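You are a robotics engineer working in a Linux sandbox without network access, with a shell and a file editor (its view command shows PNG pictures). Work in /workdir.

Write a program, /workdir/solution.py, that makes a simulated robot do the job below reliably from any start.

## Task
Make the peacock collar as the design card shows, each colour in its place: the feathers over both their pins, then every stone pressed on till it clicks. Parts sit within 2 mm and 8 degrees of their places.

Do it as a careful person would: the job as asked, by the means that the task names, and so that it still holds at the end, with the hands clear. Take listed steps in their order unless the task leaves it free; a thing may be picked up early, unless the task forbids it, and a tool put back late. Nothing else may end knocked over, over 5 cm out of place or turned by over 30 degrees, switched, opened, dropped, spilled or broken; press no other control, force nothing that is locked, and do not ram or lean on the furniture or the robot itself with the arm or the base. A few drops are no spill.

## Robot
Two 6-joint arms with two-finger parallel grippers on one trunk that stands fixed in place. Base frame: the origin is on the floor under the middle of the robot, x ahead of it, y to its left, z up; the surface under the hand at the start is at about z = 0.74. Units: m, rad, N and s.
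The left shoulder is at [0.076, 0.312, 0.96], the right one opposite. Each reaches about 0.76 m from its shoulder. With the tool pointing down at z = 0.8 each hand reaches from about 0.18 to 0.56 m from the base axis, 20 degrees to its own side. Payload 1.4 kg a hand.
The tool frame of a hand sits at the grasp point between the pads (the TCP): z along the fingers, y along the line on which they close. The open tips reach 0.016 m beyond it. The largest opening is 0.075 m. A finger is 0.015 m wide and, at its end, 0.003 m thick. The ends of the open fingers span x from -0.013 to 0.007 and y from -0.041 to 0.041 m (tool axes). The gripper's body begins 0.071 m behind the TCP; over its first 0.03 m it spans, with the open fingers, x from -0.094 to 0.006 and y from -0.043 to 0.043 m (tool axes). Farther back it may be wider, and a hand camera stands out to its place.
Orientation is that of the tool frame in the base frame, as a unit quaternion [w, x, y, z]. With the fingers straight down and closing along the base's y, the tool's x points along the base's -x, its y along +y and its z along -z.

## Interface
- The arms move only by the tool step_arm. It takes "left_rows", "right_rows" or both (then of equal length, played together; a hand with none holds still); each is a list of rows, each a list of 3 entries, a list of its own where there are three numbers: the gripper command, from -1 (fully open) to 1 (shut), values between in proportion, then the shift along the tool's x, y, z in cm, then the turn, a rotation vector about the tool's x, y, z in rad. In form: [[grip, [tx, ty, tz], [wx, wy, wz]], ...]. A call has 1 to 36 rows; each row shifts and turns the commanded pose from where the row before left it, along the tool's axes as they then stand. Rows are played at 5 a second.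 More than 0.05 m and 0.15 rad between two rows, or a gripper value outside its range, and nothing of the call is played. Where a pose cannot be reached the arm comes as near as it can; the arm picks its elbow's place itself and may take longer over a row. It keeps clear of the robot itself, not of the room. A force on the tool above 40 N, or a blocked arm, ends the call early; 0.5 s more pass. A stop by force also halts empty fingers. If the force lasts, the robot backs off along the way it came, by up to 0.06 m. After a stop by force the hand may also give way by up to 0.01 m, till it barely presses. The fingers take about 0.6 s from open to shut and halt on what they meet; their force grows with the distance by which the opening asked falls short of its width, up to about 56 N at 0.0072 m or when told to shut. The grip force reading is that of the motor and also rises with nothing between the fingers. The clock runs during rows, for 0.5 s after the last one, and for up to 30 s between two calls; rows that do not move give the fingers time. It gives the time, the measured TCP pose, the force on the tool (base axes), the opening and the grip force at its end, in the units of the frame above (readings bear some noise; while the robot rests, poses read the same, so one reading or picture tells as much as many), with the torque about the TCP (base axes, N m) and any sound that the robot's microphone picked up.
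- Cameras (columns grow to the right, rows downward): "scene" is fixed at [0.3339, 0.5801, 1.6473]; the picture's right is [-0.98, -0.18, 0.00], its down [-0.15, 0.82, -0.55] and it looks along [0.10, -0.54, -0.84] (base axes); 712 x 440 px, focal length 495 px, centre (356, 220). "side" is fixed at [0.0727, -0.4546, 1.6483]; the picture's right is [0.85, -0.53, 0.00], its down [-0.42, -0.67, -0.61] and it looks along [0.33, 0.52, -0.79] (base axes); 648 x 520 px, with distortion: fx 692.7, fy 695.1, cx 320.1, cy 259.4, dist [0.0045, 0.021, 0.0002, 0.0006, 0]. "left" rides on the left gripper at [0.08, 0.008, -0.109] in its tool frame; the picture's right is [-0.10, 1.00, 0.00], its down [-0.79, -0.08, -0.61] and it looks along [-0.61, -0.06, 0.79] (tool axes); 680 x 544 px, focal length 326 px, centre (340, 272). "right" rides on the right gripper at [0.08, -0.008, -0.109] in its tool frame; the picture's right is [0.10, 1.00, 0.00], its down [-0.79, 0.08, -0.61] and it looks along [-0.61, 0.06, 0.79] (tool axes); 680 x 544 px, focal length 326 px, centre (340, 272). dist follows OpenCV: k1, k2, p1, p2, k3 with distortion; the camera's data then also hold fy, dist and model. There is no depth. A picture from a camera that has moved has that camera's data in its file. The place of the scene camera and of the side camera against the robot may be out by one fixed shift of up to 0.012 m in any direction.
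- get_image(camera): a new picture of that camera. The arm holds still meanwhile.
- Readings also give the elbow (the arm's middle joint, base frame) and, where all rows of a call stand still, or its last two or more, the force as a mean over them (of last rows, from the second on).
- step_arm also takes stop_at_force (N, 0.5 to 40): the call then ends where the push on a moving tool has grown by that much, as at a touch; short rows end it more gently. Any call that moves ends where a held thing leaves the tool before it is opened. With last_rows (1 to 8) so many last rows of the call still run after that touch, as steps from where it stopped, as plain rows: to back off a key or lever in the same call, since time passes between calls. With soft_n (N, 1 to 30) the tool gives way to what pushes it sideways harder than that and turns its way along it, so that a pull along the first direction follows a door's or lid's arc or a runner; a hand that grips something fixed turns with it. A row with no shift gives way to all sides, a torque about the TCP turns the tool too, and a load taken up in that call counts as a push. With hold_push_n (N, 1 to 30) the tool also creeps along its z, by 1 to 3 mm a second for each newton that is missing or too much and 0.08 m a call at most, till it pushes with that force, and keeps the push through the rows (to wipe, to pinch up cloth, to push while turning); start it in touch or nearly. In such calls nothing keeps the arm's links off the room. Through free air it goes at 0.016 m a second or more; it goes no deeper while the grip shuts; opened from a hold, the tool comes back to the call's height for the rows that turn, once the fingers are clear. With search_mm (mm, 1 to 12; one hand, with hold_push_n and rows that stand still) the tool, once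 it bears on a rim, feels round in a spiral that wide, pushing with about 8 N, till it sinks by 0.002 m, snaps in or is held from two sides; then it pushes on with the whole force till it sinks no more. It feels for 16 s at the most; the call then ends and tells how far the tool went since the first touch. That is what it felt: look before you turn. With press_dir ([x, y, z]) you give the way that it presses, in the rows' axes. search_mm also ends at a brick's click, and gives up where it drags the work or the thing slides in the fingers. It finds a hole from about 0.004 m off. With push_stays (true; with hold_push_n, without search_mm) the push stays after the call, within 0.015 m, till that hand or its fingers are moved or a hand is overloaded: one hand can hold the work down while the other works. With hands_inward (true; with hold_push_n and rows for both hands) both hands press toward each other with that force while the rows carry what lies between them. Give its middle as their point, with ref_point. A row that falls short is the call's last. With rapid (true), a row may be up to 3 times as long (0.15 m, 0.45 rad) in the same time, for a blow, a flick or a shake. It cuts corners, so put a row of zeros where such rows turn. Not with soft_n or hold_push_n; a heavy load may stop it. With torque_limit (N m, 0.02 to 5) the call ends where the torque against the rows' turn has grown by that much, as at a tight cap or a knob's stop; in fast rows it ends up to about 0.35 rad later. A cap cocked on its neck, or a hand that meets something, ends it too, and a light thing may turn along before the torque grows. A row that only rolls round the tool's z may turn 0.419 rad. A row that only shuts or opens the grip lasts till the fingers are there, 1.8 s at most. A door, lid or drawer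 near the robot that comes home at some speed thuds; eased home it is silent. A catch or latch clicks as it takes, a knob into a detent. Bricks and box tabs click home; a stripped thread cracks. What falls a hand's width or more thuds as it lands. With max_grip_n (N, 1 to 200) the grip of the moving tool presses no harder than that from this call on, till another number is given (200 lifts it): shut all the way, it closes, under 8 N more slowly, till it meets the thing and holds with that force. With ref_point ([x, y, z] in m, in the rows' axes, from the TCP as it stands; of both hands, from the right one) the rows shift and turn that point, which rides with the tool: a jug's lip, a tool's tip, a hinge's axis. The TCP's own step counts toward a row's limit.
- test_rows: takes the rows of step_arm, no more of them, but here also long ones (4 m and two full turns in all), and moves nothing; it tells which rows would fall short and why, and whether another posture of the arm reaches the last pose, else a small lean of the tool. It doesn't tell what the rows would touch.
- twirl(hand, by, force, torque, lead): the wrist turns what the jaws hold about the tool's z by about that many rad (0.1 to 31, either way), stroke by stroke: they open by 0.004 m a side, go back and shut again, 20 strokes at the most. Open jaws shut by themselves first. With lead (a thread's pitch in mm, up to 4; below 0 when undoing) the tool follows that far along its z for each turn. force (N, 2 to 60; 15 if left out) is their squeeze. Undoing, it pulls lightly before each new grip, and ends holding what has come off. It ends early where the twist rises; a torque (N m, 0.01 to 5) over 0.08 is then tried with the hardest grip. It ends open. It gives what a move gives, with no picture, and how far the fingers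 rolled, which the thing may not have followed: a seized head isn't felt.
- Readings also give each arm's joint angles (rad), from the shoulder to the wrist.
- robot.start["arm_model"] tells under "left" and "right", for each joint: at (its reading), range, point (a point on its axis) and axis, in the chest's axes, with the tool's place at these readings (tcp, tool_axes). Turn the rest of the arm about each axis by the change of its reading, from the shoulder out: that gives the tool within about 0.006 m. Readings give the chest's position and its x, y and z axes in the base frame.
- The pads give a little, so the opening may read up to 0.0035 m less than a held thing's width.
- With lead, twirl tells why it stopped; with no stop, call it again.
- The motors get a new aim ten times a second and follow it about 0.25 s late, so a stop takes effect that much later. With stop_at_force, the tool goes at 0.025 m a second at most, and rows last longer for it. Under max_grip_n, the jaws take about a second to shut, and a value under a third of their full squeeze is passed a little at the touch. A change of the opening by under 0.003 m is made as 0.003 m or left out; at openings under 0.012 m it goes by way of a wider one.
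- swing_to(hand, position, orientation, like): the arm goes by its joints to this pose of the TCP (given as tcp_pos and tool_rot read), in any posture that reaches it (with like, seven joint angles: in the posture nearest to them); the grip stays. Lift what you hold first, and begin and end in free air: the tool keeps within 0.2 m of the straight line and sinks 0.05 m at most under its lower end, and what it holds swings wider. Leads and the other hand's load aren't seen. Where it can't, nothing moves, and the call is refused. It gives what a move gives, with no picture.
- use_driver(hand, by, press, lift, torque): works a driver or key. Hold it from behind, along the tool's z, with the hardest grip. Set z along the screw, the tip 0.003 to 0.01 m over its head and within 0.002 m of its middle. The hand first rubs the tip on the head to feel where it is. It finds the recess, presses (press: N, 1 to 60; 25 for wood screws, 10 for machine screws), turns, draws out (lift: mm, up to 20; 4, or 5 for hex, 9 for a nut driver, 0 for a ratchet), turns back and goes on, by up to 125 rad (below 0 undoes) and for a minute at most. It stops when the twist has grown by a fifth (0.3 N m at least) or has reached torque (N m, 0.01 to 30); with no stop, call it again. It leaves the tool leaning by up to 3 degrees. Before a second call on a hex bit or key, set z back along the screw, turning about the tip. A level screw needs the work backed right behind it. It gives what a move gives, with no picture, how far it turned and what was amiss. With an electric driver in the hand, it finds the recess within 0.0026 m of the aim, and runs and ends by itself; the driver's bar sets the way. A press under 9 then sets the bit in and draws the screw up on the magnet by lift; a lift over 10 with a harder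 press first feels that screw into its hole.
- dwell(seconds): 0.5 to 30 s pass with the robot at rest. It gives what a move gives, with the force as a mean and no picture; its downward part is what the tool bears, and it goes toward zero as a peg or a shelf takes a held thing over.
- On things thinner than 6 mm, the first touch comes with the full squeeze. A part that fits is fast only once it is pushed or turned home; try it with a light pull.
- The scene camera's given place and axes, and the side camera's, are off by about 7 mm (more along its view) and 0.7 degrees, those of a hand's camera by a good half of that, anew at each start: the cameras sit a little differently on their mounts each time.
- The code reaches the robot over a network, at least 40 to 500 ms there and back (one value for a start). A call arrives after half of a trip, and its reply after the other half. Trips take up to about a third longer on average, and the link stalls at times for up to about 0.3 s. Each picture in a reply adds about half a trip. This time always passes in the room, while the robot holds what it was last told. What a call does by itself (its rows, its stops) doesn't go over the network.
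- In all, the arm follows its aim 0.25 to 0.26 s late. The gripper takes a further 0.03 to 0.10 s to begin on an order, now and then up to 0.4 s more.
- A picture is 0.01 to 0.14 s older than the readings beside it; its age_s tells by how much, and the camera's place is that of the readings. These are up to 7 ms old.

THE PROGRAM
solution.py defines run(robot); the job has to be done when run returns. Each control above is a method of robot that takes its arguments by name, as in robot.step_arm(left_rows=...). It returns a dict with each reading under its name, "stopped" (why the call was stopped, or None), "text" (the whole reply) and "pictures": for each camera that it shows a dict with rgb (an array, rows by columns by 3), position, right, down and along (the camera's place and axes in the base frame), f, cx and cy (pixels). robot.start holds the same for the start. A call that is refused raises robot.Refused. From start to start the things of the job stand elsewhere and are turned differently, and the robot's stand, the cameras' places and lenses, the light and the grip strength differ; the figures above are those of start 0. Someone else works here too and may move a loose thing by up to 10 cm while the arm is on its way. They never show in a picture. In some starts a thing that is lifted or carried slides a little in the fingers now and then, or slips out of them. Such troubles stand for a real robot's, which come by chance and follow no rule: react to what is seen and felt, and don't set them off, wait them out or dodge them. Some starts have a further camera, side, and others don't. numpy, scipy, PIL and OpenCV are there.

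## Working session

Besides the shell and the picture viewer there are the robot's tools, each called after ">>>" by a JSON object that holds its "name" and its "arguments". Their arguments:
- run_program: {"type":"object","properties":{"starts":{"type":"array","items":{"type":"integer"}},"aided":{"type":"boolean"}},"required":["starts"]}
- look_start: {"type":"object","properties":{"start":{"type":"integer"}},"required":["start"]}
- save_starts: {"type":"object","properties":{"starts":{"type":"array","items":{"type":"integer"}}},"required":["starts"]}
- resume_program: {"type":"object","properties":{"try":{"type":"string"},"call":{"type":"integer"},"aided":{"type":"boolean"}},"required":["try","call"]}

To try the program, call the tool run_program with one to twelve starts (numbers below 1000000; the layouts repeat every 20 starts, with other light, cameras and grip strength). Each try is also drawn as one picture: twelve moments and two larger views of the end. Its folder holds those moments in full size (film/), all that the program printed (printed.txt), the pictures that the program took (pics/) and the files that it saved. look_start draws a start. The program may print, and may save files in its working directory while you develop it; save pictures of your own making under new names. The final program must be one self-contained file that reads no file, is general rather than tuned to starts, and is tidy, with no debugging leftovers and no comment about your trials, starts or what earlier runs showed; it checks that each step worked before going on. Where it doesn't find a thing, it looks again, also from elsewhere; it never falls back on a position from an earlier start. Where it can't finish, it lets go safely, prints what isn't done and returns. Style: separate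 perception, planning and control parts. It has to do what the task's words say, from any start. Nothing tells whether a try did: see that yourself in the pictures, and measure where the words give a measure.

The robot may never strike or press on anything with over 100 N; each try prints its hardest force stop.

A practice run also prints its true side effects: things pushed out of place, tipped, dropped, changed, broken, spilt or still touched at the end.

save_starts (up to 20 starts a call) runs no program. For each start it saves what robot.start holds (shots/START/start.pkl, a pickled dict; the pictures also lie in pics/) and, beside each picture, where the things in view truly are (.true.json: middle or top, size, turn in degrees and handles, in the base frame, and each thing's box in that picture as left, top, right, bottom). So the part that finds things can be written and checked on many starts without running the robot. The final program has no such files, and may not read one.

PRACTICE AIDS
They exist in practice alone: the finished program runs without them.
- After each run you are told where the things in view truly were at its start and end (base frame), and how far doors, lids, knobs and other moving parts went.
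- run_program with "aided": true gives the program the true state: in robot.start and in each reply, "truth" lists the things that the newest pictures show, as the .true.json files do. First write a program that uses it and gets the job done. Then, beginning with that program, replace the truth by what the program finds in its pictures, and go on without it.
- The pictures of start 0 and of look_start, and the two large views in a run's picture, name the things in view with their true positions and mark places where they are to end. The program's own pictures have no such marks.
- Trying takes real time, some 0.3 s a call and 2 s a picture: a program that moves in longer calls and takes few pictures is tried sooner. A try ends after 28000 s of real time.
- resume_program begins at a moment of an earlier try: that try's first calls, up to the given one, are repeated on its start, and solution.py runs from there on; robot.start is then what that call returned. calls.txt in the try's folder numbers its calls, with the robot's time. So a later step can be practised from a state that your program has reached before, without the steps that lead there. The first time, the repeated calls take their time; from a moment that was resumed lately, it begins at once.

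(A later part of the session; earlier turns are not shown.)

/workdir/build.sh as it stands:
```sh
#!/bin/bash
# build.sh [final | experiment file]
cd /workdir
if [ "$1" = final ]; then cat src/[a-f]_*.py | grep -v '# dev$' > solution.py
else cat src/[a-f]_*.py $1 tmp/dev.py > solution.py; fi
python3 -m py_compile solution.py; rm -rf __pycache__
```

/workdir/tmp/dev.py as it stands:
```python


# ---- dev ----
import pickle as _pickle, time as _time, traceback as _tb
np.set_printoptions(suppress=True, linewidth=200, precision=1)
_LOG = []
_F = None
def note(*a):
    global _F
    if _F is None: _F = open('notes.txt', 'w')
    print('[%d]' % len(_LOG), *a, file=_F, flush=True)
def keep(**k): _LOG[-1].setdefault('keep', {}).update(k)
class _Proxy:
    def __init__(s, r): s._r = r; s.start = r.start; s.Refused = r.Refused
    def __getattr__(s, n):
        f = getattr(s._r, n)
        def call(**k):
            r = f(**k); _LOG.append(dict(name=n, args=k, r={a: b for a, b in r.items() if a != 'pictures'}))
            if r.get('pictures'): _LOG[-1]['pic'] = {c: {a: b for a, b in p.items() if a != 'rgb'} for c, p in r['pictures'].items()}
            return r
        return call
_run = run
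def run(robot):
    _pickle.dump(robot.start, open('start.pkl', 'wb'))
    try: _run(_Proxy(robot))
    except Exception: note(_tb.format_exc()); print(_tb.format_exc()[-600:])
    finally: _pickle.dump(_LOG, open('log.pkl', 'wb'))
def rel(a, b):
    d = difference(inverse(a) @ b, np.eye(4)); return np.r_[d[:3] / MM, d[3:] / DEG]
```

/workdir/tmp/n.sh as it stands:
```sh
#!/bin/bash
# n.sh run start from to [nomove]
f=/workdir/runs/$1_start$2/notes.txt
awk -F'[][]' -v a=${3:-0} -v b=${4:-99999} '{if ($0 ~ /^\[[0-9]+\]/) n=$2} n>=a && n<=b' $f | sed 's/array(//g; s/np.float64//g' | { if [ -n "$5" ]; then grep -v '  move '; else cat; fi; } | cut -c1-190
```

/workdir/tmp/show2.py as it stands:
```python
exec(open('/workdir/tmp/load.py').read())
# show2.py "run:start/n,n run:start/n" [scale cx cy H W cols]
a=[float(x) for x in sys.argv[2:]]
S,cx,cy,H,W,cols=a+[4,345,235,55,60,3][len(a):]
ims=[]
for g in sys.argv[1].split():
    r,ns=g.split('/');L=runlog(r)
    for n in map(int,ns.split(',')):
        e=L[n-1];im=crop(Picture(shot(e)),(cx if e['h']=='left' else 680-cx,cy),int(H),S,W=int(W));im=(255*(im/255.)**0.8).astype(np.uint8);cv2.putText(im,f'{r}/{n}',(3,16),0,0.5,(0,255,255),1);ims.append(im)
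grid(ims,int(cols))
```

```bash
cd /workdir && tmp/n.sh 025 4 241 290 x | cut -c1-150 | head -50; tmp/n.sh 025 4 39 50 x | grep -v "^left\|^right\|^chest" | cut -c1-150;  tmp/n.sh 025 36 41 50 x | grep -v "^left\|^right\|^chest" | cut -c1-150; python3 tmp/show2.py "025:4/45,243,245 025:36/47 025:28/61,135" 0.8 340 272 272 340 3
```

```text
[241]   collar 0.95 406 [-0.1  1.4  0.7  0.2  0.  -0.3]
[241]     teal feather 1.0 92 [ 339.7 -152.3  761.5   28.6   14.8   52.1] ASTRAY
[241]     blue stone 1.0 59 [327.8 128.  751.6  -0.3   0.1  -0.3] 
[241]     blue stone 1.0 59 [384.8 130.1 749.8  -0.3   0.4  -0.3] 
[241] == right teal feather on ray 7 try 2 from [ 339.7 -152.3  761.5]
[243]     teal feather 1.0 92 [ 338.6 -152.2  762.6   28.8   15.6   51. ] ASTRAY
[245]   before grip 1.0 92 [-0.6 -0.6  4.4] [ 0.3 -0.3 -0.  -0.   0.1 -0.1] F 5.0
[247]   width 0.0053 57.3 [-1.2  0.  -3.5  0.   0.   0. ] pitch 0.1 elbow 2.049
[250]    -> False
[252]   collar 0.98 417 [ 1.3  0.5  0.6 -0.1  0.2 -1.1]
[252]     blue stone 1.0 59 [326.6 127.6 750.5  -0.6   0.4  -0.8] 
[252]     blue stone 1.0 59 [383.8 130.2 748.4  -0.5   0.4  -0.8] 
[254]   collar 1.0 76 [-0.9 -1.1 -1.2 -0.1 -0.  -0.2]
[254]     blue stone 1.0 16 [380.6 125.9 754.8   0.3   0.1  -0.3] 
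[256]   collar 0.99 405 [-1.2 -0.2 -0.  -0.1  0.4  0. ]
[256]     teal stone 1.0 59 [ 377.  -338.5  751.9    0.4    0.8   -0.1] 
[256]     blue stone 1.0 59 [ 320.5 -334.3  754.2    0.1    0.5   -0.1] 
[256]     blue stone 0.98 58 [ 374.3 -383.4  752.8    0.3    0.5   -0.1] 
[258]   collar 1.0 81 [-0.3 -0.6 -0.  -0.4 -0.2 -0.2]
[260]   collar 0.99 203 [ 0.1 -1.3 -2.3 -0.3  0.1 -0. ]
[260]     orange stone 1.0 38 [ 313.1 -427.8  760.4   -0.1   -0.1   -0. ] 
[260]     blue stone 1.0 38 [ 322.3 -333.7  750.3   -0.2   -0.    -0. ] 
[260]     teal stone 0.98 58 [ 379.6 -336.5  748.7   -0.3    0.4   -0. ] 
[260]     blue stone 0.9 53 [ 376.2 -382.8  750.5   -0.2    0.3   -0. ] 
[260]     orange stone 0.83 49 [ 369.2 -431.5  757.2   -0.    -0.3   -0. ] 
[262]   no collar
[264]   no collar
[264]     orange stone 1.0 38 [ 311.1 -431.1  758.6   -0.     0.2   -0. ] 
[264]     teal stone 1.0 59 [ 374.1 -336.2  750.7   -0.4    0.2   -0. ] 
[264]     blue stone 1.0 59 [ 372.  -381.5  750.7   -0.4    0.3   -0. ] 
[264]     blue stone 1.0 59 [ 318.4 -333.9  751.7   -0.5    0.1   -0. ] 
[264]     orange stone 0.97 57 [ 366.6 -433.2  755.7    0.     0.2   -0. ] 
[266]   no collar
[269]   collar 0.97 425 [-0.7  0.4  0.4 -0.3  0.3 -2.1]
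[269]     orange stone 1.0 59 [359.4 224.6 754.9  -0.    0.3  -1.6] 
[269]     green stone 1.0 59 [362.3 181.8 751.9  -0.7   0.4  -1.6] 
[269]     blue stone 1.0 59 [307.9 129.9 753.1  -0.6   0.6  -1.6] 
[269]     blue stone 1.0 59 [364.2 132.  751.   -0.6   0.4  -1.6] 
[269]     orange stone 0.98 58 [304.7 222.9 755.7   0.2   0.5  -1.6] 
[271]   no collar
[273]   collar 0.99 231 [ 1.1  1.8 -0.8 -0.2  0.3 -0.4]
[273]     orange stone 1.0 38 [304.3 226.3 758.2  -0.1   0.2  -0.7] 
[273]     green stone 1.0 59 [364.2 182.7 750.   -0.4   0.5  -0.7] 
[273]     teal stone 1.0 59 [336.2 278.3 751.4  -0.5   0.4  -0.7] 
[273]     blue stone 1.0 38 [308.5 131.3 752.7  -0.2   0.3  -0.7] 
[273]     blue stone 1.0 59 [364.2 132.3 751.7  -0.2   0.4  -0.7] 
[273]     orange stone 0.83 49 [359.6 227.8 756.1   0.    0.2  -0.7] 
[275]   no collar
[277]   no collar
[277]     orange stone 1.0 59 [359.5 230.2 754.8  -0.1  -0.1  -0.1] 
[39] INTERRUPTED dropped at row 8 of 20
[45]   collar 1.0 149 [-0.9  0.2 -0.1  0.   0.3 -0.1]
[45]     green feather 1.0 71 [450.9 128.9 754.5  -0.1   0.1   1.4] 
[45]     green feather 1.0 92 [450.  179.7 754.8  -0.    0.1   0.9] 
[45]     green stone 1.0 38 [362.9 179.9 756.3  -0.2   0.2  -0.1] 
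[45]     teal feather 1.0 92 [448.8 284.7 754.5   0.    0.    0.9] 
[45]     blue stone 1.0 38 [363.9 130.6 755.   -0.    0.2  -0.1] 
[45]     orange stone 0.96 44 [361.9 223.1 758.8   0.8   0.7  -0.1] 
[45]    -> False
[45] == left green feather on ray 2 try 1 from [450.  179.7 754.8]
[47]     green feather 1.0 79 [449.8 129.2 753.6  -0.    0.1   1.2] 
[47]     green feather 1.0 92 [449.1 180.1 753.7   0.    0.    0.9] 
[47]     teal feather 1.0 92 [447.6 285.  754.2   0.1   0.1   0.9] 
[47]     blue stone 1.0 22 [362.8 132.2 756.6   0.    0.2  -0. ] 
[49]   before grip 1.0 92 [-0.5  0.3 -0.3] [ 0.2  0.2 -0.1 -0.1 -0.   0. ] F 1.0
[41] INTERRUPTED dropped at row 2 of 20
[47]   collar 1.0 83 [-0.6  1.4 -0.3 -0.1  0.4 -0. ]
[47]     green feather 1.0 92 [432.5 285.4 753.6  -0.1   0.3   4. ] 
[47]     teal feather 1.0 92 [431.4 392.6 754.1  -0.1   0.3   0.7] 
[47]     green feather 0.98 90 [433.1 236.7 752.9  -0.1   0.1   0.7] 
[47]    -> False
[47] == left green feather on ray 2 try 1 from [432.5 285.4 753.6]
[49]     orange stone 1.0 16 [346.  334.2 756.3   4.8   3.4   0. ] 
[49]     green feather 1.0 90 [434.1 237.2 753.7   0.    0.    0.7] 
[49]     green feather 1.0 92 [433.8 285.8 753.8   0.   -0.1   4. ] 
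[49]     green stone 1.0 19 [346.8 289.4 754.7   0.    0.1   0. ] 
[49]     teal feather 1.0 92 [432.6 393.1 754.2   0.1   0.1   0.6] 
[49]     blue stone 1.0 23 [347.  240.4 756.4   0.    0.2   0. ] 
```

View /workdir/tmp/a.png

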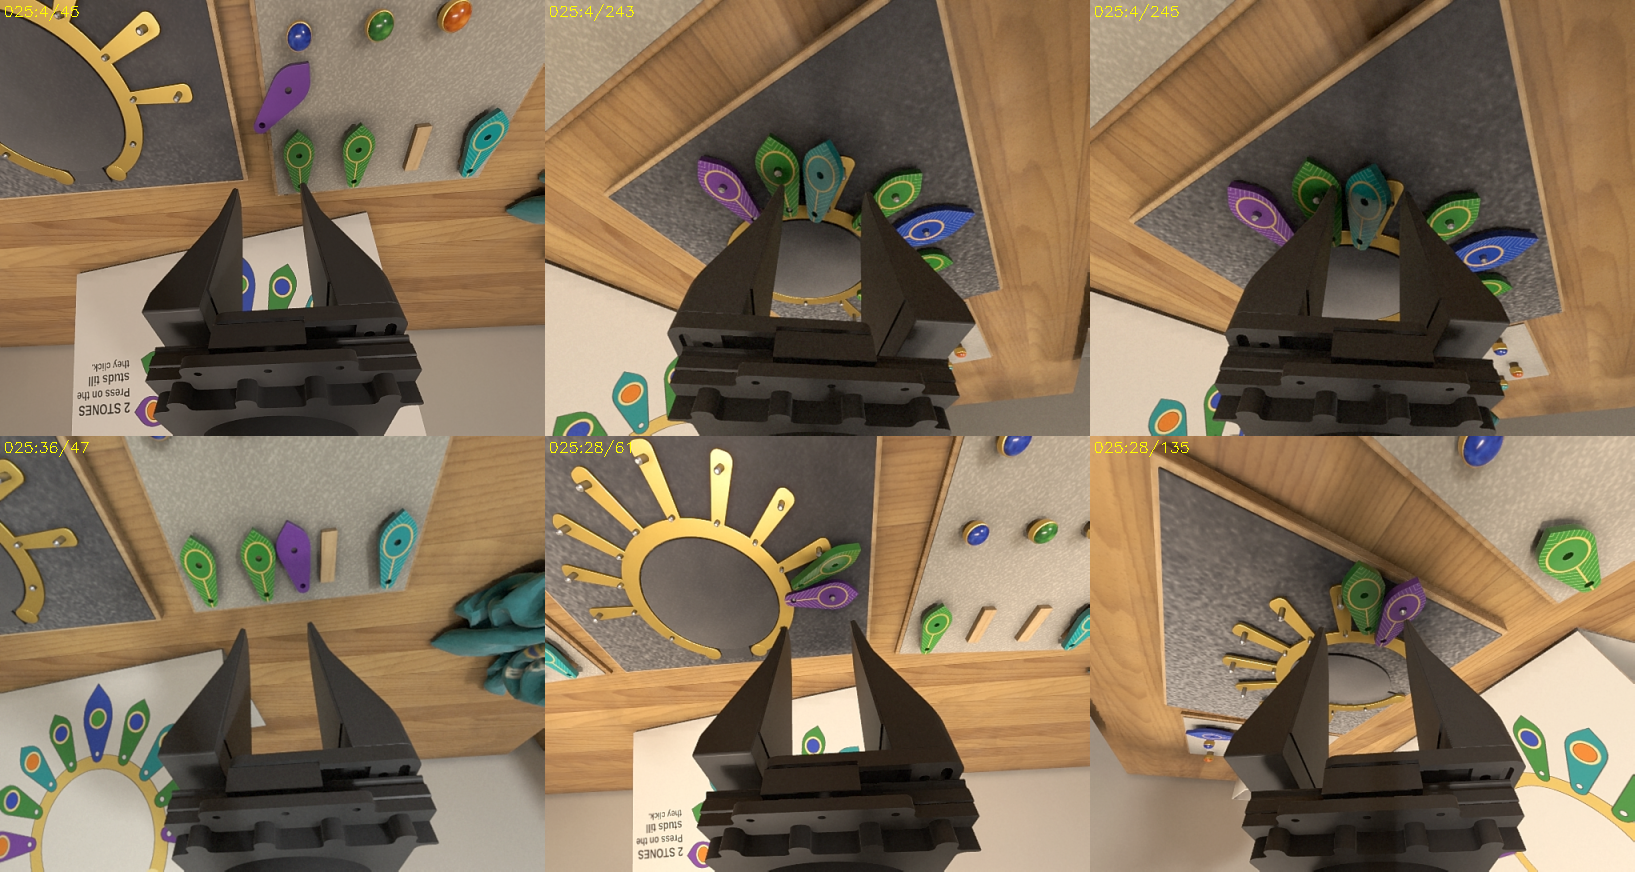

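```bash
cd /workdir && ./build.sh && cp -r src tmp/src_v6
```

```text
(no output)
```

>>> {"name": "run_program", "arguments": {"starts": [57,58,59,60,61,62,64,65,66,67,76,87]}}

```text
start 57: the program ran to its end; ended at 578 s after 397 calls; force stops 0; side effects: none; picture: runs/026_start57/film.png
truly, at the start (base frame, m): large feather drop middle [0.364, -0.272, 0.758], turned 173.0 degrees; feather drop middle [0.477, 0.191, 0.758], turned 177.0 degrees; feather drop middle [0.496, -0.385, 0.758], turned 173.0 degrees; feather drop middle [0.483, 0.296, 0.758], turned 177.0 degrees; feather drop middle [0.508, -0.281, 0.758], turned 173.0 degrees; feather drop middle [0.474, 0.14, 0.758], turned 177.0 degrees; feather drop middle [0.49, -0.436, 0.758], turned 173.0 degrees; feather drop middle [0.48, 0.245, 0.758], turned 177.0 degrees; feather drop middle [0.502, -0.331, 0.758], turned 173.0 degrees; snap stone middle [0.381, 0.199, 0.76], turned 87.0 degrees; snap stone middle [0.323, 0.152, 0.76], turned 87.0 degrees; snap stone middle [0.4, -0.372, 0.76], turned 83.0 degrees; snap stone middle [0.329, 0.247, 0.76], turned 87.0 degrees; snap stone middle [0.34, -0.415, 0.76], turned 83.0 degrees; snap stone middle [0.378, 0.149, 0.76], turned 87.0 degrees; snap stone middle [0.351, -0.321, 0.76], turned 83.0 degrees
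truly, at the end (base frame, m): large feather drop middle [0.344, -0.066, 0.762], turned -179.0 degrees; feather drop middle [0.411, 0.026, 0.762], turned 113.0 degrees; feather drop middle [0.36, -0.106, 0.762], turned -155.0 degrees; feather drop middle [0.38, 0.005, 0.762], turned 136.0 degrees; feather drop middle [0.382, -0.137, 0.762], turned -133.0 degrees; feather drop middle [0.359, -0.026, 0.762], turned 157.0 degrees; feather drop middle [0.414, -0.157, 0.762], turned -112.0 degrees; feather drop middle [0.447, 0.034, 0.762], turned 92.0 degrees; feather drop middle [0.45, -0.164, 0.762], turned -89.0 degrees; snap stone middle [0.341, -0.066, 0.771], turned 52.0 degrees; snap stone middle [0.35, -0.022, 0.771], turned 69.0 degrees; snap stone middle [0.41, -0.165, 0.771], turned 117.0 degrees; snap stone middle [0.373, 0.012, 0.771], turned 56.0 degrees; snap stone middle [0.375, -0.143, 0.771], turned 133.0 degrees; snap stone middle [0.407, 0.035, 0.771], turned 76.0 degrees; snap stone middle [0.351, -0.11, 0.771], turned 122.0 degrees
The collar is finished.

start 58: the program ran to its end; ended at 504 s after 352 calls; force stops 0; side effects: none; picture: runs/026_start58/film.png
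truly, at the start (base frame, m): large feather drop middle [0.285, -0.247, 0.758], turned -180.0 degrees; feather drop middle [0.432, 0.241, 0.758], turned 173.0 degrees; feather drop middle [0.429, -0.343, 0.758], turned -180.0 degrees; feather drop middle [0.444, 0.345, 0.758], turned 173.0 degrees; feather drop middle [0.428, -0.238, 0.758], turned -180.0 degrees; feather drop middle [0.427, 0.19, 0.758], turned 173.0 degrees; feather drop middle [0.429, -0.394, 0.758], turned -180.0 degrees; feather drop middle [0.439, 0.294, 0.758], turned 173.0 degrees; feather drop middle [0.428, -0.289, 0.758], turned -180.0 degrees; snap stone middle [0.337, 0.254, 0.76], turned 83.0 degrees; snap stone middle [0.277, 0.21, 0.76], turned 83.0 degrees; snap stone middle [0.332, -0.342, 0.76], turned 90.0 degrees; snap stone middle [0.287, 0.305, 0.76], turned 83.0 degrees; snap stone middle [0.278, -0.392, 0.76], turned 90.0 degrees; snap stone middle [0.331, 0.204, 0.76], turned 83.0 degrees; snap stone middle [0.277, -0.297, 0.76], turned 90.0 degrees
truly, at the end (base frame, m): large feather drop middle [0.295, -0.016, 0.762], turned -179.0 degrees; feather drop middle [0.362, 0.076, 0.762], turned 111.0 degrees; feather drop middle [0.311, -0.056, 0.762], turned -155.0 degrees; feather drop middle [0.331, 0.055, 0.762], turned 135.0 degrees; feather drop middle [0.332, -0.087, 0.762], turned -134.0 degrees; feather drop middle [0.31, 0.024, 0.762], turned 158.0 degrees; feather drop middle [0.364, -0.107, 0.762], turned -111.0 degrees; feather drop middle [0.399, 0.084, 0.762], turned 89.0 degrees; feather drop middle [0.402, -0.114, 0.762], turned -89.0 degrees; snap stone middle [0.292, -0.016, 0.771], turned 39.0 degrees; snap stone middle [0.301, 0.028, 0.771],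 turned 58.0 degrees; snap stone middle [0.361, -0.116, 0.771], turned 132.0 degrees; snap stone middle [0.324, 0.062, 0.771], turned 39.0 degrees; snap stone middle [0.326, -0.094, 0.771], turned 153.0 degrees; snap stone middle [0.359, 0.084, 0.771], turned 67.0 degrees; snap stone middle [0.302, -0.06, 0.771], turned 136.0 degrees
The collar is finished.

start 59: the program ran to its end; ended at 707 s after 380 calls; force stops 0; side effects: none; picture: runs/026_start59/film.png
truly, at the start (base frame, m): large feather drop middle [0.383, -0.226, 0.758], turned 174.0 degrees; feather drop middle [0.522, 0.24, 0.758], turned -176.0 degrees; feather drop middle [0.517, -0.336, 0.758], turned 174.0 degrees; feather drop middle [0.515, 0.345, 0.758], turned -176.0 degrees; feather drop middle [0.527, -0.232, 0.758], turned 174.0 degrees; feather drop middle [0.526, 0.189, 0.758], turned -176.0 degrees; feather drop middle [0.512, -0.387, 0.758], turned 174.0 degrees; feather drop middle [0.518, 0.294, 0.758], turned -176.0 degrees; feather drop middle [0.522, -0.283, 0.758], turned 174.0 degrees; snap stone middle [0.426, 0.235, 0.76], turned 94.0 degrees; snap stone middle [0.374, 0.182, 0.76], turned 94.0 degrees; snap stone middle [0.421, -0.325, 0.76], turned 84.0 degrees; snap stone middle [0.368, 0.276, 0.76], turned 94.0 degrees; snap stone middle [0.361, -0.369, 0.76], turned 84.0 degrees; snap stone middle [0.429, 0.185, 0.76], turned 94.0 degrees; snap stone middle [0.37, -0.275, 0.76], turned 84.0 degrees
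truly, at the end (base frame, m): large feather drop middle [0.394, -0.016, 0.762], turned -180.0 degrees; feather drop middle [0.461, 0.076, 0.762], turned 111.0 degrees; feather drop middle [0.409, -0.056, 0.762], turned -155.0 degrees; feather drop middle [0.43, 0.056, 0.762], turned 136.0 degrees; feather drop middle [0.431, -0.087, 0.762], turned -134.0 degrees; feather drop middle [0.408, 0.024, 0.762], turned 157.0 degrees; feather drop middle [0.463, -0.107, 0.762], turned -111.0 degrees; feather drop middle [0.498, 0.084, 0.762], turned 89.0 degrees; feather drop middle [0.5, -0.113, 0.762], turned -89.0 degrees; snap stone middle [0.391, -0.016, 0.771], turned 60.0 degrees; snap stone middle [0.4, 0.028, 0.771], turned 76.0 degrees; snap stone middle [0.46, -0.115, 0.771], turned 113.0 degrees; snap stone middle [0.424, 0.062, 0.771], turned 65.0 degrees; snap stone middle [0.425, -0.093, 0.771], turned 127.0 degrees; snap stone middle [0.458, 0.085, 0.771], turned 83.0 degrees; snap stone middle [0.401, -0.06, 0.771], turned 115.0 degrees
The collar is finished.

start 60: the program ran to its end; ended at 558 s after 380 calls; force stops 0; side effects: none; picture: runs/026_start60/film.png
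truly, at the start (base frame, m): large feather drop middle [0.383, -0.164, 0.758], turned 178.0 degrees; feather drop middle [0.551, 0.279, 0.758], turned -180.0 degrees; feather drop middle [0.523, -0.267, 0.758], turned 178.0 degrees; feather drop middle [0.551, 0.384, 0.758], turned -180.0 degrees; feather drop middle [0.527, -0.162, 0.758], turned 178.0 degrees; feather drop middle [0.551, 0.228, 0.758], turned -180.0 degrees; feather drop middle [0.521, -0.318, 0.758], turned 178.0 degrees; feather drop middle [0.551, 0.333, 0.758], turned -180.0 degrees; feather drop middle [0.525, -0.213, 0.758], turned 178.0 degrees; snap stone middle [0.455, 0.28, 0.76], turned 90.0 degrees; snap stone middle [0.4, 0.23, 0.76], turned 90.0 degrees; snap stone middle [0.427, -0.261, 0.76], turned 88.0 degrees; snap stone middle [0.4, 0.325, 0.76], turned 90.0 degrees; snap stone middle [0.37, -0.309, 0.76], turned 88.0 degrees; snap stone middle [0.455, 0.23, 0.76], turned 90.0 degrees; snap stone middle [0.373, -0.214, 0.76], turned 88.0 degrees
truly, at the end (base frame, m): large feather drop middle [0.395, 0.038, 0.762], turned 179.0 degrees; feather drop middle [0.465, 0.127, 0.762], turned 109.0 degrees; feather drop middle [0.409, -0.003, 0.762], turned -158.0 degrees; feather drop middle [0.433, 0.108, 0.762], turned 132.0 degrees; feather drop middle [0.43, -0.035, 0.762], turned -135.0 degrees; feather drop middle [0.411, 0.077, 0.762], turned 154.0 degrees; feather drop middle [0.461, -0.055, 0.762], turned -114.0 degrees; feather drop middle [0.502, 0.134, 0.762], turned 89.0 degrees; feather drop middle [0.498, -0.063, 0.762], turned -91.0 degrees; snap stone middle [0.392, 0.037, 0.771], turned 54.0 degrees; snap stone middle [0.402, 0.081, 0.771], turned 69.0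 degrees; snap stone middle [0.457, -0.064, 0.771], turned 112.0 degrees; snap stone middle [0.426, 0.114, 0.771], turned 58.0 degrees; snap stone middle [0.423, -0.041, 0.771], turned 124.0 degrees; snap stone middle [0.461, 0.136, 0.771], turned 77.0 degrees; snap stone middle [0.4, -0.007, 0.771], turned 112.0 degrees
The collar is finished.

start 61: the program ran to its end; ended at 575 s after 380 calls; force stops 0; side effects: none; picture: runs/026_start61/film.png
truly, at the start (base frame, m): large feather drop middle [0.386, -0.218, 0.758], turned -178.0 degrees; feather drop middle [0.52, 0.237, 0.758], turned -180.0 degrees; feather drop middle [0.532, -0.311, 0.758], turned -178.0 degrees; feather drop middle [0.52, 0.342, 0.758], turned -180.0 degrees; feather drop middle [0.529, -0.206, 0.758], turned -178.0 degrees; feather drop middle [0.52, 0.186, 0.758], turned -180.0 degrees; feather drop middle [0.534, -0.362, 0.758], turned -178.0 degrees; feather drop middle [0.52, 0.291, 0.758], turned -180.0 degrees; feather drop middle [0.531, -0.257, 0.758], turned -178.0 degrees; snap stone middle [0.423, 0.239, 0.76], turned 90.0 degrees; snap stone middle [0.368, 0.189, 0.76], turned 90.0 degrees; snap stone middle [0.436, -0.312, 0.76], turned 92.0 degrees; snap stone middle [0.368, 0.284, 0.76], turned 90.0 degrees; snap stone middle [0.382, -0.363, 0.76], turned 92.0 degrees; snap stone middle [0.423, 0.189, 0.76], turned 90.0 degrees; snap stone middle [0.38, -0.268, 0.76], turned 92.0 degrees
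truly, at the end (base frame, m): large feather drop middle [0.394, -0.014, 0.762], turned -180.0 degrees; feather drop middle [0.462, 0.077, 0.762], turned 112.0 degrees; feather drop middle [0.409, -0.054, 0.762], turned -157.0 degrees; feather drop middle [0.43, 0.057, 0.762], turned 133.0 degrees; feather drop middle [0.431, -0.085, 0.762], turned -134.0 degrees; feather drop middle [0.408, 0.026, 0.762], turned 155.0 degrees; feather drop middle [0.462, -0.105, 0.762], turned -113.0 degrees; feather drop middle [0.498, 0.085, 0.762], turned 89.0 degrees; feather drop middle [0.499, -0.112, 0.762], turned -89.0 degrees; snap stone middle [0.391, -0.014, 0.771], turned 57.0 degrees; snap stone middle [0.4, 0.03, 0.771], turned 71.0 degrees; snap stone middle [0.458, -0.114, 0.771], turned 117.0 degrees; snap stone middle [0.423, 0.063, 0.771], turned 60.0 degrees; snap stone middle [0.424, -0.092, 0.771], turned 133.0 degrees; snap stone middle [0.458, 0.086, 0.771], turned 78.0 degrees; snap stone middle [0.4, -0.058, 0.771], turned 119.0 degrees
The collar is finished.

start 62: the program ran to its end; ended at 643 s after 377 calls; force stops 0; side effects: none; picture: runs/026_start62/film.png
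truly, at the start (base frame, m): large feather drop middle [0.398, -0.227, 0.758], turned -179.0 degrees; feather drop middle [0.556, 0.261, 0.758], turned -177.0 degrees; feather drop middle [0.543, -0.321, 0.758], turned -179.0 degrees; feather drop middle [0.55, 0.366, 0.758], turned -177.0 degrees; feather drop middle [0.541, -0.216, 0.758], turned -179.0 degrees; feather drop middle [0.558, 0.211, 0.758], turned -177.0 degrees; feather drop middle [0.544, -0.372, 0.758], turned -179.0 degrees; feather drop middle [0.553, 0.315, 0.758], turned -177.0 degrees; feather drop middle [0.542, -0.267, 0.758], turned -179.0 degrees; snap stone middle [0.459, 0.259, 0.76], turned 93.0 degrees; snap stone middle [0.407, 0.206, 0.76], turned 93.0 degrees; snap stone middle [0.446, -0.321, 0.76], turned 91.0 degrees; snap stone middle [0.402, 0.301, 0.76], turned 93.0 degrees; snap stone middle [0.392, -0.372, 0.76], turned 91.0 degrees; snap stone middle [0.462, 0.209, 0.76], turned 93.0 degrees; snap stone middle [0.391, -0.277, 0.76], turned 91.0 degrees
truly, at the end (base frame, m): large feather drop middle [0.395, -0.015, 0.762], turned 180.0 degrees; feather drop middle [0.463, 0.077, 0.762], turned 111.0 degrees; feather drop middle [0.409, -0.055, 0.762], turned -156.0 degrees; feather drop middle [0.431, 0.056, 0.762], turned 134.0 degrees; feather drop middle [0.431, -0.086, 0.762], turned -135.0 degrees; feather drop middle [0.41, 0.026, 0.762], turned 155.0 degrees; feather drop middle [0.462, -0.106, 0.762], turned -113.0 degrees; feather drop middle [0.5, 0.084, 0.762], turned 89.0 degrees; feather drop middle [0.5, -0.113, 0.762], turned -90.0 degrees; snap stone middle [0.392, -0.014, 0.771], turned 54.0 degrees; snap stone middle [0.401, 0.03, 0.771],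 turned 69.0 degrees; snap stone middle [0.459, -0.115, 0.771], turned 120.0 degrees; snap stone middle [0.425, 0.063, 0.771], turned 59.0 degrees; snap stone middle [0.424, -0.092, 0.771], turned 135.0 degrees; snap stone middle [0.46, 0.086, 0.771], turned 77.0 degrees; snap stone middle [0.401, -0.058, 0.771], turned 124.0 degrees
The collar is finished.

start 64: the program ran to its end; ended at 162 s after 108 calls; force stops 0; side effects: none; picture: runs/026_start64/film.png
truly, at the start (base frame, m): large feather drop middle [0.323, -0.281, 0.758], turned 177.0 degrees; feather drop middle [0.467, 0.18, 0.758], turned -179.0 degrees; feather drop middle [0.462, -0.384, 0.758], turned 177.0 degrees; feather drop middle [0.465, 0.285, 0.758], turned -179.0 degrees; feather drop middle [0.467, -0.279, 0.758], turned 177.0 degrees; feather drop middle [0.468, 0.129, 0.758], turned -179.0 degrees; feather drop middle [0.459, -0.435, 0.758], turned 177.0 degrees; feather drop middle [0.466, 0.234, 0.758], turned -179.0 degrees; feather drop middle [0.464, -0.33, 0.758], turned 177.0 degrees; snap stone middle [0.371, 0.181, 0.76], turned 91.0 degrees; snap stone middle [0.317, 0.129, 0.76], turned 91.0 degrees; snap stone middle [0.366, -0.378, 0.76], turned 87.0 degrees; snap stone middle [0.315, 0.224, 0.76], turned 91.0 degrees; snap stone middle [0.308, -0.425, 0.76], turned 87.0 degrees; snap stone middle [0.372, 0.131, 0.76], turned 91.0 degrees; snap stone middle [0.313, -0.33, 0.76], turned 87.0 degrees
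truly, at the end (base frame, m): large feather drop middle [0.323, -0.281, 0.758], turned 177.0 degrees; feather drop middle [0.467, 0.18, 0.758], turned -179.0 degrees; feather drop middle [0.462, -0.384, 0.758], turned 177.0 degrees; feather drop middle [0.462, 0.323, 0.746], turned -167.0 degrees; feather drop middle [0.467, -0.279, 0.758], turned 177.0 degrees; feather drop middle [0.468, 0.129, 0.758], turned -179.0 degrees; feather drop middle [0.459, -0.435, 0.758], turned 177.0 degrees; feather drop middle [0.471, 0.257, 0.751], turned -172.0 degrees; feather drop middle [0.464, -0.33, 0.758], turned 177.0 degrees; snap stone middle [0.371, 0.18, 0.76], turned 91.0 degrees; snap stone middle [0.317, 0.129, 0.76], turned 91.0 degrees; snap stone middle [0.366, -0.378, 0.76], turned 87.0 degrees; snap stone middle [0.315, 0.224, 0.76], turned 91.0 degrees; snap stone middle [0.308, -0.425, 0.76], turned 87.0 degrees; snap stone middle [0.372, 0.13, 0.76], turned 91.0 degrees; snap stone middle [0.313, -0.33, 0.76], turned 87.0 degrees
Stopped: the purple feather on ray 1 does not go on.
Not done: purple feather on ray 1, green feather on ray 2, teal feather on ray 3, green feather on ray 4, large blue feather on ray 5, green feather on ray 6, teal feather on ray 7, green feather on ray 8, purple feather on ray 9, orange stone on ray 1, blue stone on ray 2, orange stone on ray 3, blue stone on ray 4, green stone on ray 5, blue stone on ray 6, orange stone on ray 7, blue stone on ray 8, orange stone on ray 9, teal stone on the band's left stud, teal stone on the band's right stud

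start 65: the program ran to its end; ended at 569 s after 389 calls; force stops 0; side effects: none; picture: runs/026_start65/film.png
truly, at the start (base frame, m): large feather drop middle [0.31, -0.273, 0.758], turned -179.0 degrees; feather drop middle [0.463, 0.184, 0.758], turned 177.0 degrees; feather drop middle [0.455, -0.367, 0.758], turned -179.0 degrees; feather drop middle [0.469, 0.289, 0.758], turned 177.0 degrees; feather drop middle [0.453, -0.262, 0.758], turned -179.0 degrees; feather drop middle [0.461, 0.133, 0.758], turned 177.0 degrees; feather drop middle [0.456, -0.418, 0.758], turned -179.0 degrees; feather drop middle [0.466, 0.238, 0.758], turned 177.0 degrees; feather drop middle [0.454, -0.313, 0.758], turned -179.0 degrees; snap stone middle [0.367, 0.191, 0.76], turned 87.0 degrees; snap stone middle [0.31, 0.144, 0.76], turned 87.0 degrees; snap stone middle [0.359, -0.367, 0.76], turned 91.0 degrees; snap stone middle [0.315, 0.239, 0.76], turned 87.0 degrees; snap stone middle [0.305, -0.418, 0.76], turned 91.0 degrees; snap stone middle [0.365, 0.141, 0.76], turned 87.0 degrees; snap stone middle [0.303, -0.323, 0.76], turned 91.0 degrees
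truly, at the end (base frame, m): large feather drop middle [0.294, -0.065, 0.762], turned 180.0 degrees; feather drop middle [0.363, 0.026, 0.762], turned 111.0 degrees; feather drop middle [0.309, -0.105, 0.762], turned -157.0 degrees; feather drop middle [0.331, 0.006, 0.762], turned 135.0 degrees; feather drop middle [0.331, -0.136, 0.762], turned -134.0 degrees; feather drop middle [0.309, -0.025, 0.762], turned 155.0 degrees; feather drop middle [0.363, -0.156, 0.762], turned -113.0 degrees; feather drop middle [0.399, 0.033, 0.762], turned 89.0 degrees; feather drop middle [0.399, -0.163, 0.762], turned -90.0 degrees; snap stone middle [0.291, -0.065, 0.771], turned 49.0 degrees; snap stone middle [0.301, -0.021, 0.771], turned 65.0 degrees; snap stone middle [0.359, -0.165, 0.771], turned 128.0 degrees; snap stone middle [0.324, 0.013, 0.771], turned 53.0 degrees; snap stone middle [0.324, -0.143, 0.771], turned 148.0 degrees; snap stone middle [0.359, 0.035, 0.771], turned 72.0 degrees; snap stone middle [0.301, -0.109, 0.771], turned 136.0 degrees
The collar is finished.

start 66: the program ran to its end; ended at 657 s after 353 calls; force stops 0; side effects: none; picture: runs/026_start66/film.png
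truly, at the start (base frame, m): large feather drop middle [0.316, -0.219, 0.758], turned -180.0 degrees; feather drop middle [0.459, 0.233, 0.758], turned 178.0 degrees; feather drop middle [0.46, -0.316, 0.758], turned -180.0 degrees; feather drop middle [0.463, 0.338, 0.758], turned 178.0 degrees; feather drop middle [0.46, -0.211, 0.758], turned -180.0 degrees; feather drop middle [0.457, 0.183, 0.758], turned 178.0 degrees; feather drop middle [0.46, -0.367, 0.758], turned -180.0 degrees; feather drop middle [0.461, 0.287, 0.758], turned 178.0 degrees; feather drop middle [0.46, -0.262, 0.758], turned -180.0 degrees; snap stone middle [0.363, 0.239, 0.76], turned 88.0 degrees; snap stone middle [0.306, 0.191, 0.76], turned 88.0 degrees; snap stone middle [0.364, -0.314, 0.76], turned 90.0 degrees; snap stone middle [0.309, 0.286, 0.76], turned 88.0 degrees; snap stone middle [0.309, -0.364, 0.76], turned 90.0 degrees; snap stone middle [0.361, 0.189, 0.76], turned 88.0 degrees; snap stone middle [0.309, -0.269, 0.76], turned 90.0 degrees
truly, at the end (base frame, m): large feather drop middle [0.295, -0.015, 0.762], turned 180.0 degrees; feather drop middle [0.363, 0.077, 0.762], turned 113.0 degrees; feather drop middle [0.31, -0.055, 0.762], turned -155.0 degrees; feather drop middle [0.332, 0.056, 0.762], turned 133.0 degrees; feather drop middle [0.331, -0.086, 0.762], turned -133.0 degrees; feather drop middle [0.31, 0.026, 0.762], turned 156.0 degrees; feather drop middle [0.362, -0.107, 0.762], turned -111.0 degrees; feather drop middle [0.401, 0.084, 0.762], turned 91.0 degrees; feather drop middle [0.4, -0.114, 0.762], turned -90.0 degrees; snap stone middle [0.292, -0.015, 0.771], turned 46.0 degrees; snap stone middle [0.301, 0.029, 0.771], turned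 64.0 degrees; snap stone middle [0.359, -0.115, 0.771], turned 126.0 degrees; snap stone middle [0.325, 0.063, 0.771], turned 49.0 degrees; snap stone middle [0.324, -0.093, 0.771], turned 145.0 degrees; snap stone middle [0.36, 0.085, 0.771], turned 73.0 degrees; snap stone middle [0.301, -0.059, 0.771], turned 129.0 degrees
The collar is finished.

start 67: the program ran to its end; ended at 552 s after 360 calls; force stops 0; side effects: none; picture: runs/026_start67/film.png
truly, at the start (base frame, m): large feather drop middle [0.276, -0.145, 0.758], turned -177.0 degrees; feather drop middle [0.462, 0.358, 0.758], turned -177.0 degrees; feather drop middle [0.424, -0.235, 0.758], turned -177.0 degrees; feather drop middle [0.458, 0.463, 0.758], turned -177.0 degrees; feather drop middle [0.419, -0.13, 0.758], turned -177.0 degrees; feather drop middle [0.465, 0.307, 0.758], turned -177.0 degrees; feather drop middle [0.427, -0.285, 0.758], turned -177.0 degrees; feather drop middle [0.46, 0.412, 0.758], turned -177.0 degrees; feather drop middle [0.422, -0.181, 0.758], turned -177.0 degrees; snap stone middle [0.366, 0.355, 0.76], turned 93.0 degrees; snap stone middle [0.313, 0.303, 0.76], turned 93.0 degrees; snap stone middle [0.328, -0.237, 0.76], turned 93.0 degrees; snap stone middle [0.309, 0.398, 0.76], turned 93.0 degrees; snap stone middle [0.276, -0.29, 0.76], turned 93.0 degrees; snap stone middle [0.368, 0.306, 0.76], turned 93.0 degrees; snap stone middle [0.271, -0.195, 0.76], turned 93.0 degrees
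truly, at the end (base frame, m): large feather drop middle [0.295, 0.083, 0.762], turned -179.0 degrees; feather drop middle [0.361, 0.176, 0.762], turned 112.0 degrees; feather drop middle [0.31, 0.043, 0.762], turned -154.0 degrees; feather drop middle [0.33, 0.155, 0.762], turned 135.0 degrees; feather drop middle [0.332, 0.013, 0.762], turned -132.0 degrees; feather drop middle [0.309, 0.123, 0.762], turned 156.0 degrees; feather drop middle [0.364, -0.007, 0.762], turned -111.0 degrees; feather drop middle [0.398, 0.184, 0.762], turned 91.0 degrees; feather drop middle [0.401, -0.014, 0.762], turned -89.0 degrees; snap stone middle [0.292, 0.083, 0.771], turned 41.0 degrees; snap stone middle [0.3, 0.127, 0.771], turned 59.0 degrees; snap stone middle [0.361, -0.016, 0.771], turned 125.0 degrees; snap stone middle [0.323, 0.162, 0.771], turned 47.0 degrees; snap stone middle [0.326, 0.006, 0.771], turned 142.0 degrees; snap stone middle [0.358, 0.185, 0.771], turned 72.0 degrees; snap stone middle [0.301, 0.04, 0.771], turned 122.0 degrees
The collar is finished.

start 76: the program ran to its end; ended at 642 s after 431 calls; force stops 0; side effects: none; picture: runs/026_start76/film.png
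truly, at the start (base frame, m): large feather drop middle [0.274, -0.176, 0.758], turned -179.0 degrees; feather drop middle [0.44, 0.288, 0.758], turned -180.0 degrees; feather drop middle [0.419, -0.271, 0.758], turned -179.0 degrees; feather drop middle [0.439, 0.393, 0.758], turned -180.0 degrees; feather drop middle [0.418, -0.166, 0.758], turned -179.0 degrees; feather drop middle [0.44, 0.237, 0.758], turned -180.0 degrees; feather drop middle [0.42, -0.322, 0.758], turned -179.0 degrees; feather drop middle [0.44, 0.342, 0.758], turned -180.0 degrees; feather drop middle [0.418, -0.217, 0.758], turned -179.0 degrees; snap stone middle [0.344, 0.289, 0.76], turned 90.0 degrees; snap stone middle [0.289, 0.239, 0.76], turned 90.0 degrees; snap stone middle [0.323, -0.27, 0.76], turned 91.0 degrees; snap stone middle [0.288, 0.334, 0.76], turned 90.0 degrees; snap stone middle [0.268, -0.321, 0.76], turned 91.0 degrees; snap stone middle [0.344, 0.239, 0.76], turned 90.0 degrees; snap stone middle [0.267, -0.226, 0.76], turned 91.0 degrees
truly, at the end (base frame, m): large feather drop middle [0.293, 0.032, 0.762], turned -179.0 degrees; feather drop middle [0.36, 0.125, 0.762], turned 114.0 degrees; feather drop middle [0.309, -0.008, 0.762], turned -155.0 degrees; feather drop middle [0.328, 0.104, 0.762], turned 136.0 degrees; feather drop middle [0.331, -0.038, 0.762], turned -132.0 degrees; feather drop middle [0.307, 0.072, 0.762], turned 157.0 degrees; feather drop middle [0.363, -0.058, 0.762], turned -110.0 degrees; feather drop middle [0.396, 0.133, 0.762], turned 91.0 degrees; feather drop middle [0.4, -0.065, 0.762], turned -89.0 degrees; snap stone middle [0.29, 0.032, 0.771], turned 43.0 degrees; snap stone middle [0.299, 0.076, 0.771], turned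 62.0 degrees; snap stone middle [0.36, -0.066, 0.771], turned 122.0 degrees; snap stone middle [0.322, 0.111, 0.771], turned 46.0 degrees; snap stone middle [0.325, -0.045, 0.771], turned 142.0 degrees; snap stone middle [0.356, 0.134, 0.771], turned 73.0 degrees; snap stone middle [0.28, -0.127, 0.745], turned -124.0 degrees
Stopped: no blue stone is to be found within reach.
Not done: blue stone on ray 6

start 87: the program ran to its end; ended at 662 s after 389 calls; force stops 0; side effects: none; picture: runs/026_start87/film.png
truly, at the start (base frame, m): large feather drop middle [0.276, -0.145, 0.758], turned -177.0 degrees; feather drop middle [0.462, 0.358, 0.758], turned -177.0 degrees; feather drop middle [0.424, -0.235, 0.758], turned -177.0 degrees; feather drop middle [0.458, 0.463, 0.758], turned -177.0 degrees; feather drop middle [0.419, -0.13, 0.758], turned -177.0 degrees; feather drop middle [0.465, 0.307, 0.758], turned -177.0 degrees; feather drop middle [0.427, -0.285, 0.758], turned -177.0 degrees; feather drop middle [0.46, 0.412, 0.758], turned -177.0 degrees; feather drop middle [0.422, -0.181, 0.758], turned -177.0 degrees; snap stone middle [0.366, 0.355, 0.76], turned 93.0 degrees; snap stone middle [0.313, 0.303, 0.76], turned 93.0 degrees; snap stone middle [0.328, -0.237, 0.76], turned 93.0 degrees; snap stone middle [0.309, 0.398, 0.76], turned 93.0 degrees; snap stone middle [0.276, -0.29, 0.76], turned 93.0 degrees; snap stone middle [0.368, 0.306, 0.76], turned 93.0 degrees; snap stone middle [0.271, -0.195, 0.76], turned 93.0 degrees
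truly, at the end (base frame, m): large feather drop middle [0.295, 0.086, 0.762], turned -180.0 degrees; feather drop middle [0.365, 0.177, 0.762], turned 111.0 degrees; feather drop middle [0.31, 0.046, 0.762], turned -156.0 degrees; feather drop middle [0.333, 0.157, 0.762], turned 132.0 degrees; feather drop middle [0.331, 0.015, 0.762], turned -134.0 degrees; feather drop middle [0.31, 0.126, 0.762], turned 156.0 degrees; feather drop middle [0.362, -0.006, 0.762], turned -114.0 degrees; feather drop middle [0.402, 0.183, 0.762], turned 90.0 degrees; feather drop middle [0.399, -0.014, 0.762], turned -92.0 degrees; snap stone middle [0.292, 0.086, 0.771], turned 41.0 degrees; snap stone middle [0.302, 0.13, 0.771], turned 58.0 degrees; snap stone middle [0.358, -0.015, 0.771], turned 123.0 degrees; snap stone middle [0.326, 0.164, 0.771], turned 46.0 degrees; snap stone middle [0.324, 0.008, 0.771], turned 139.0 degrees; snap stone middle [0.361, 0.186, 0.771], turned 72.0 degrees; snap stone middle [0.301, 0.042, 0.771], turned 120.0 degrees
The collar is finished.
```

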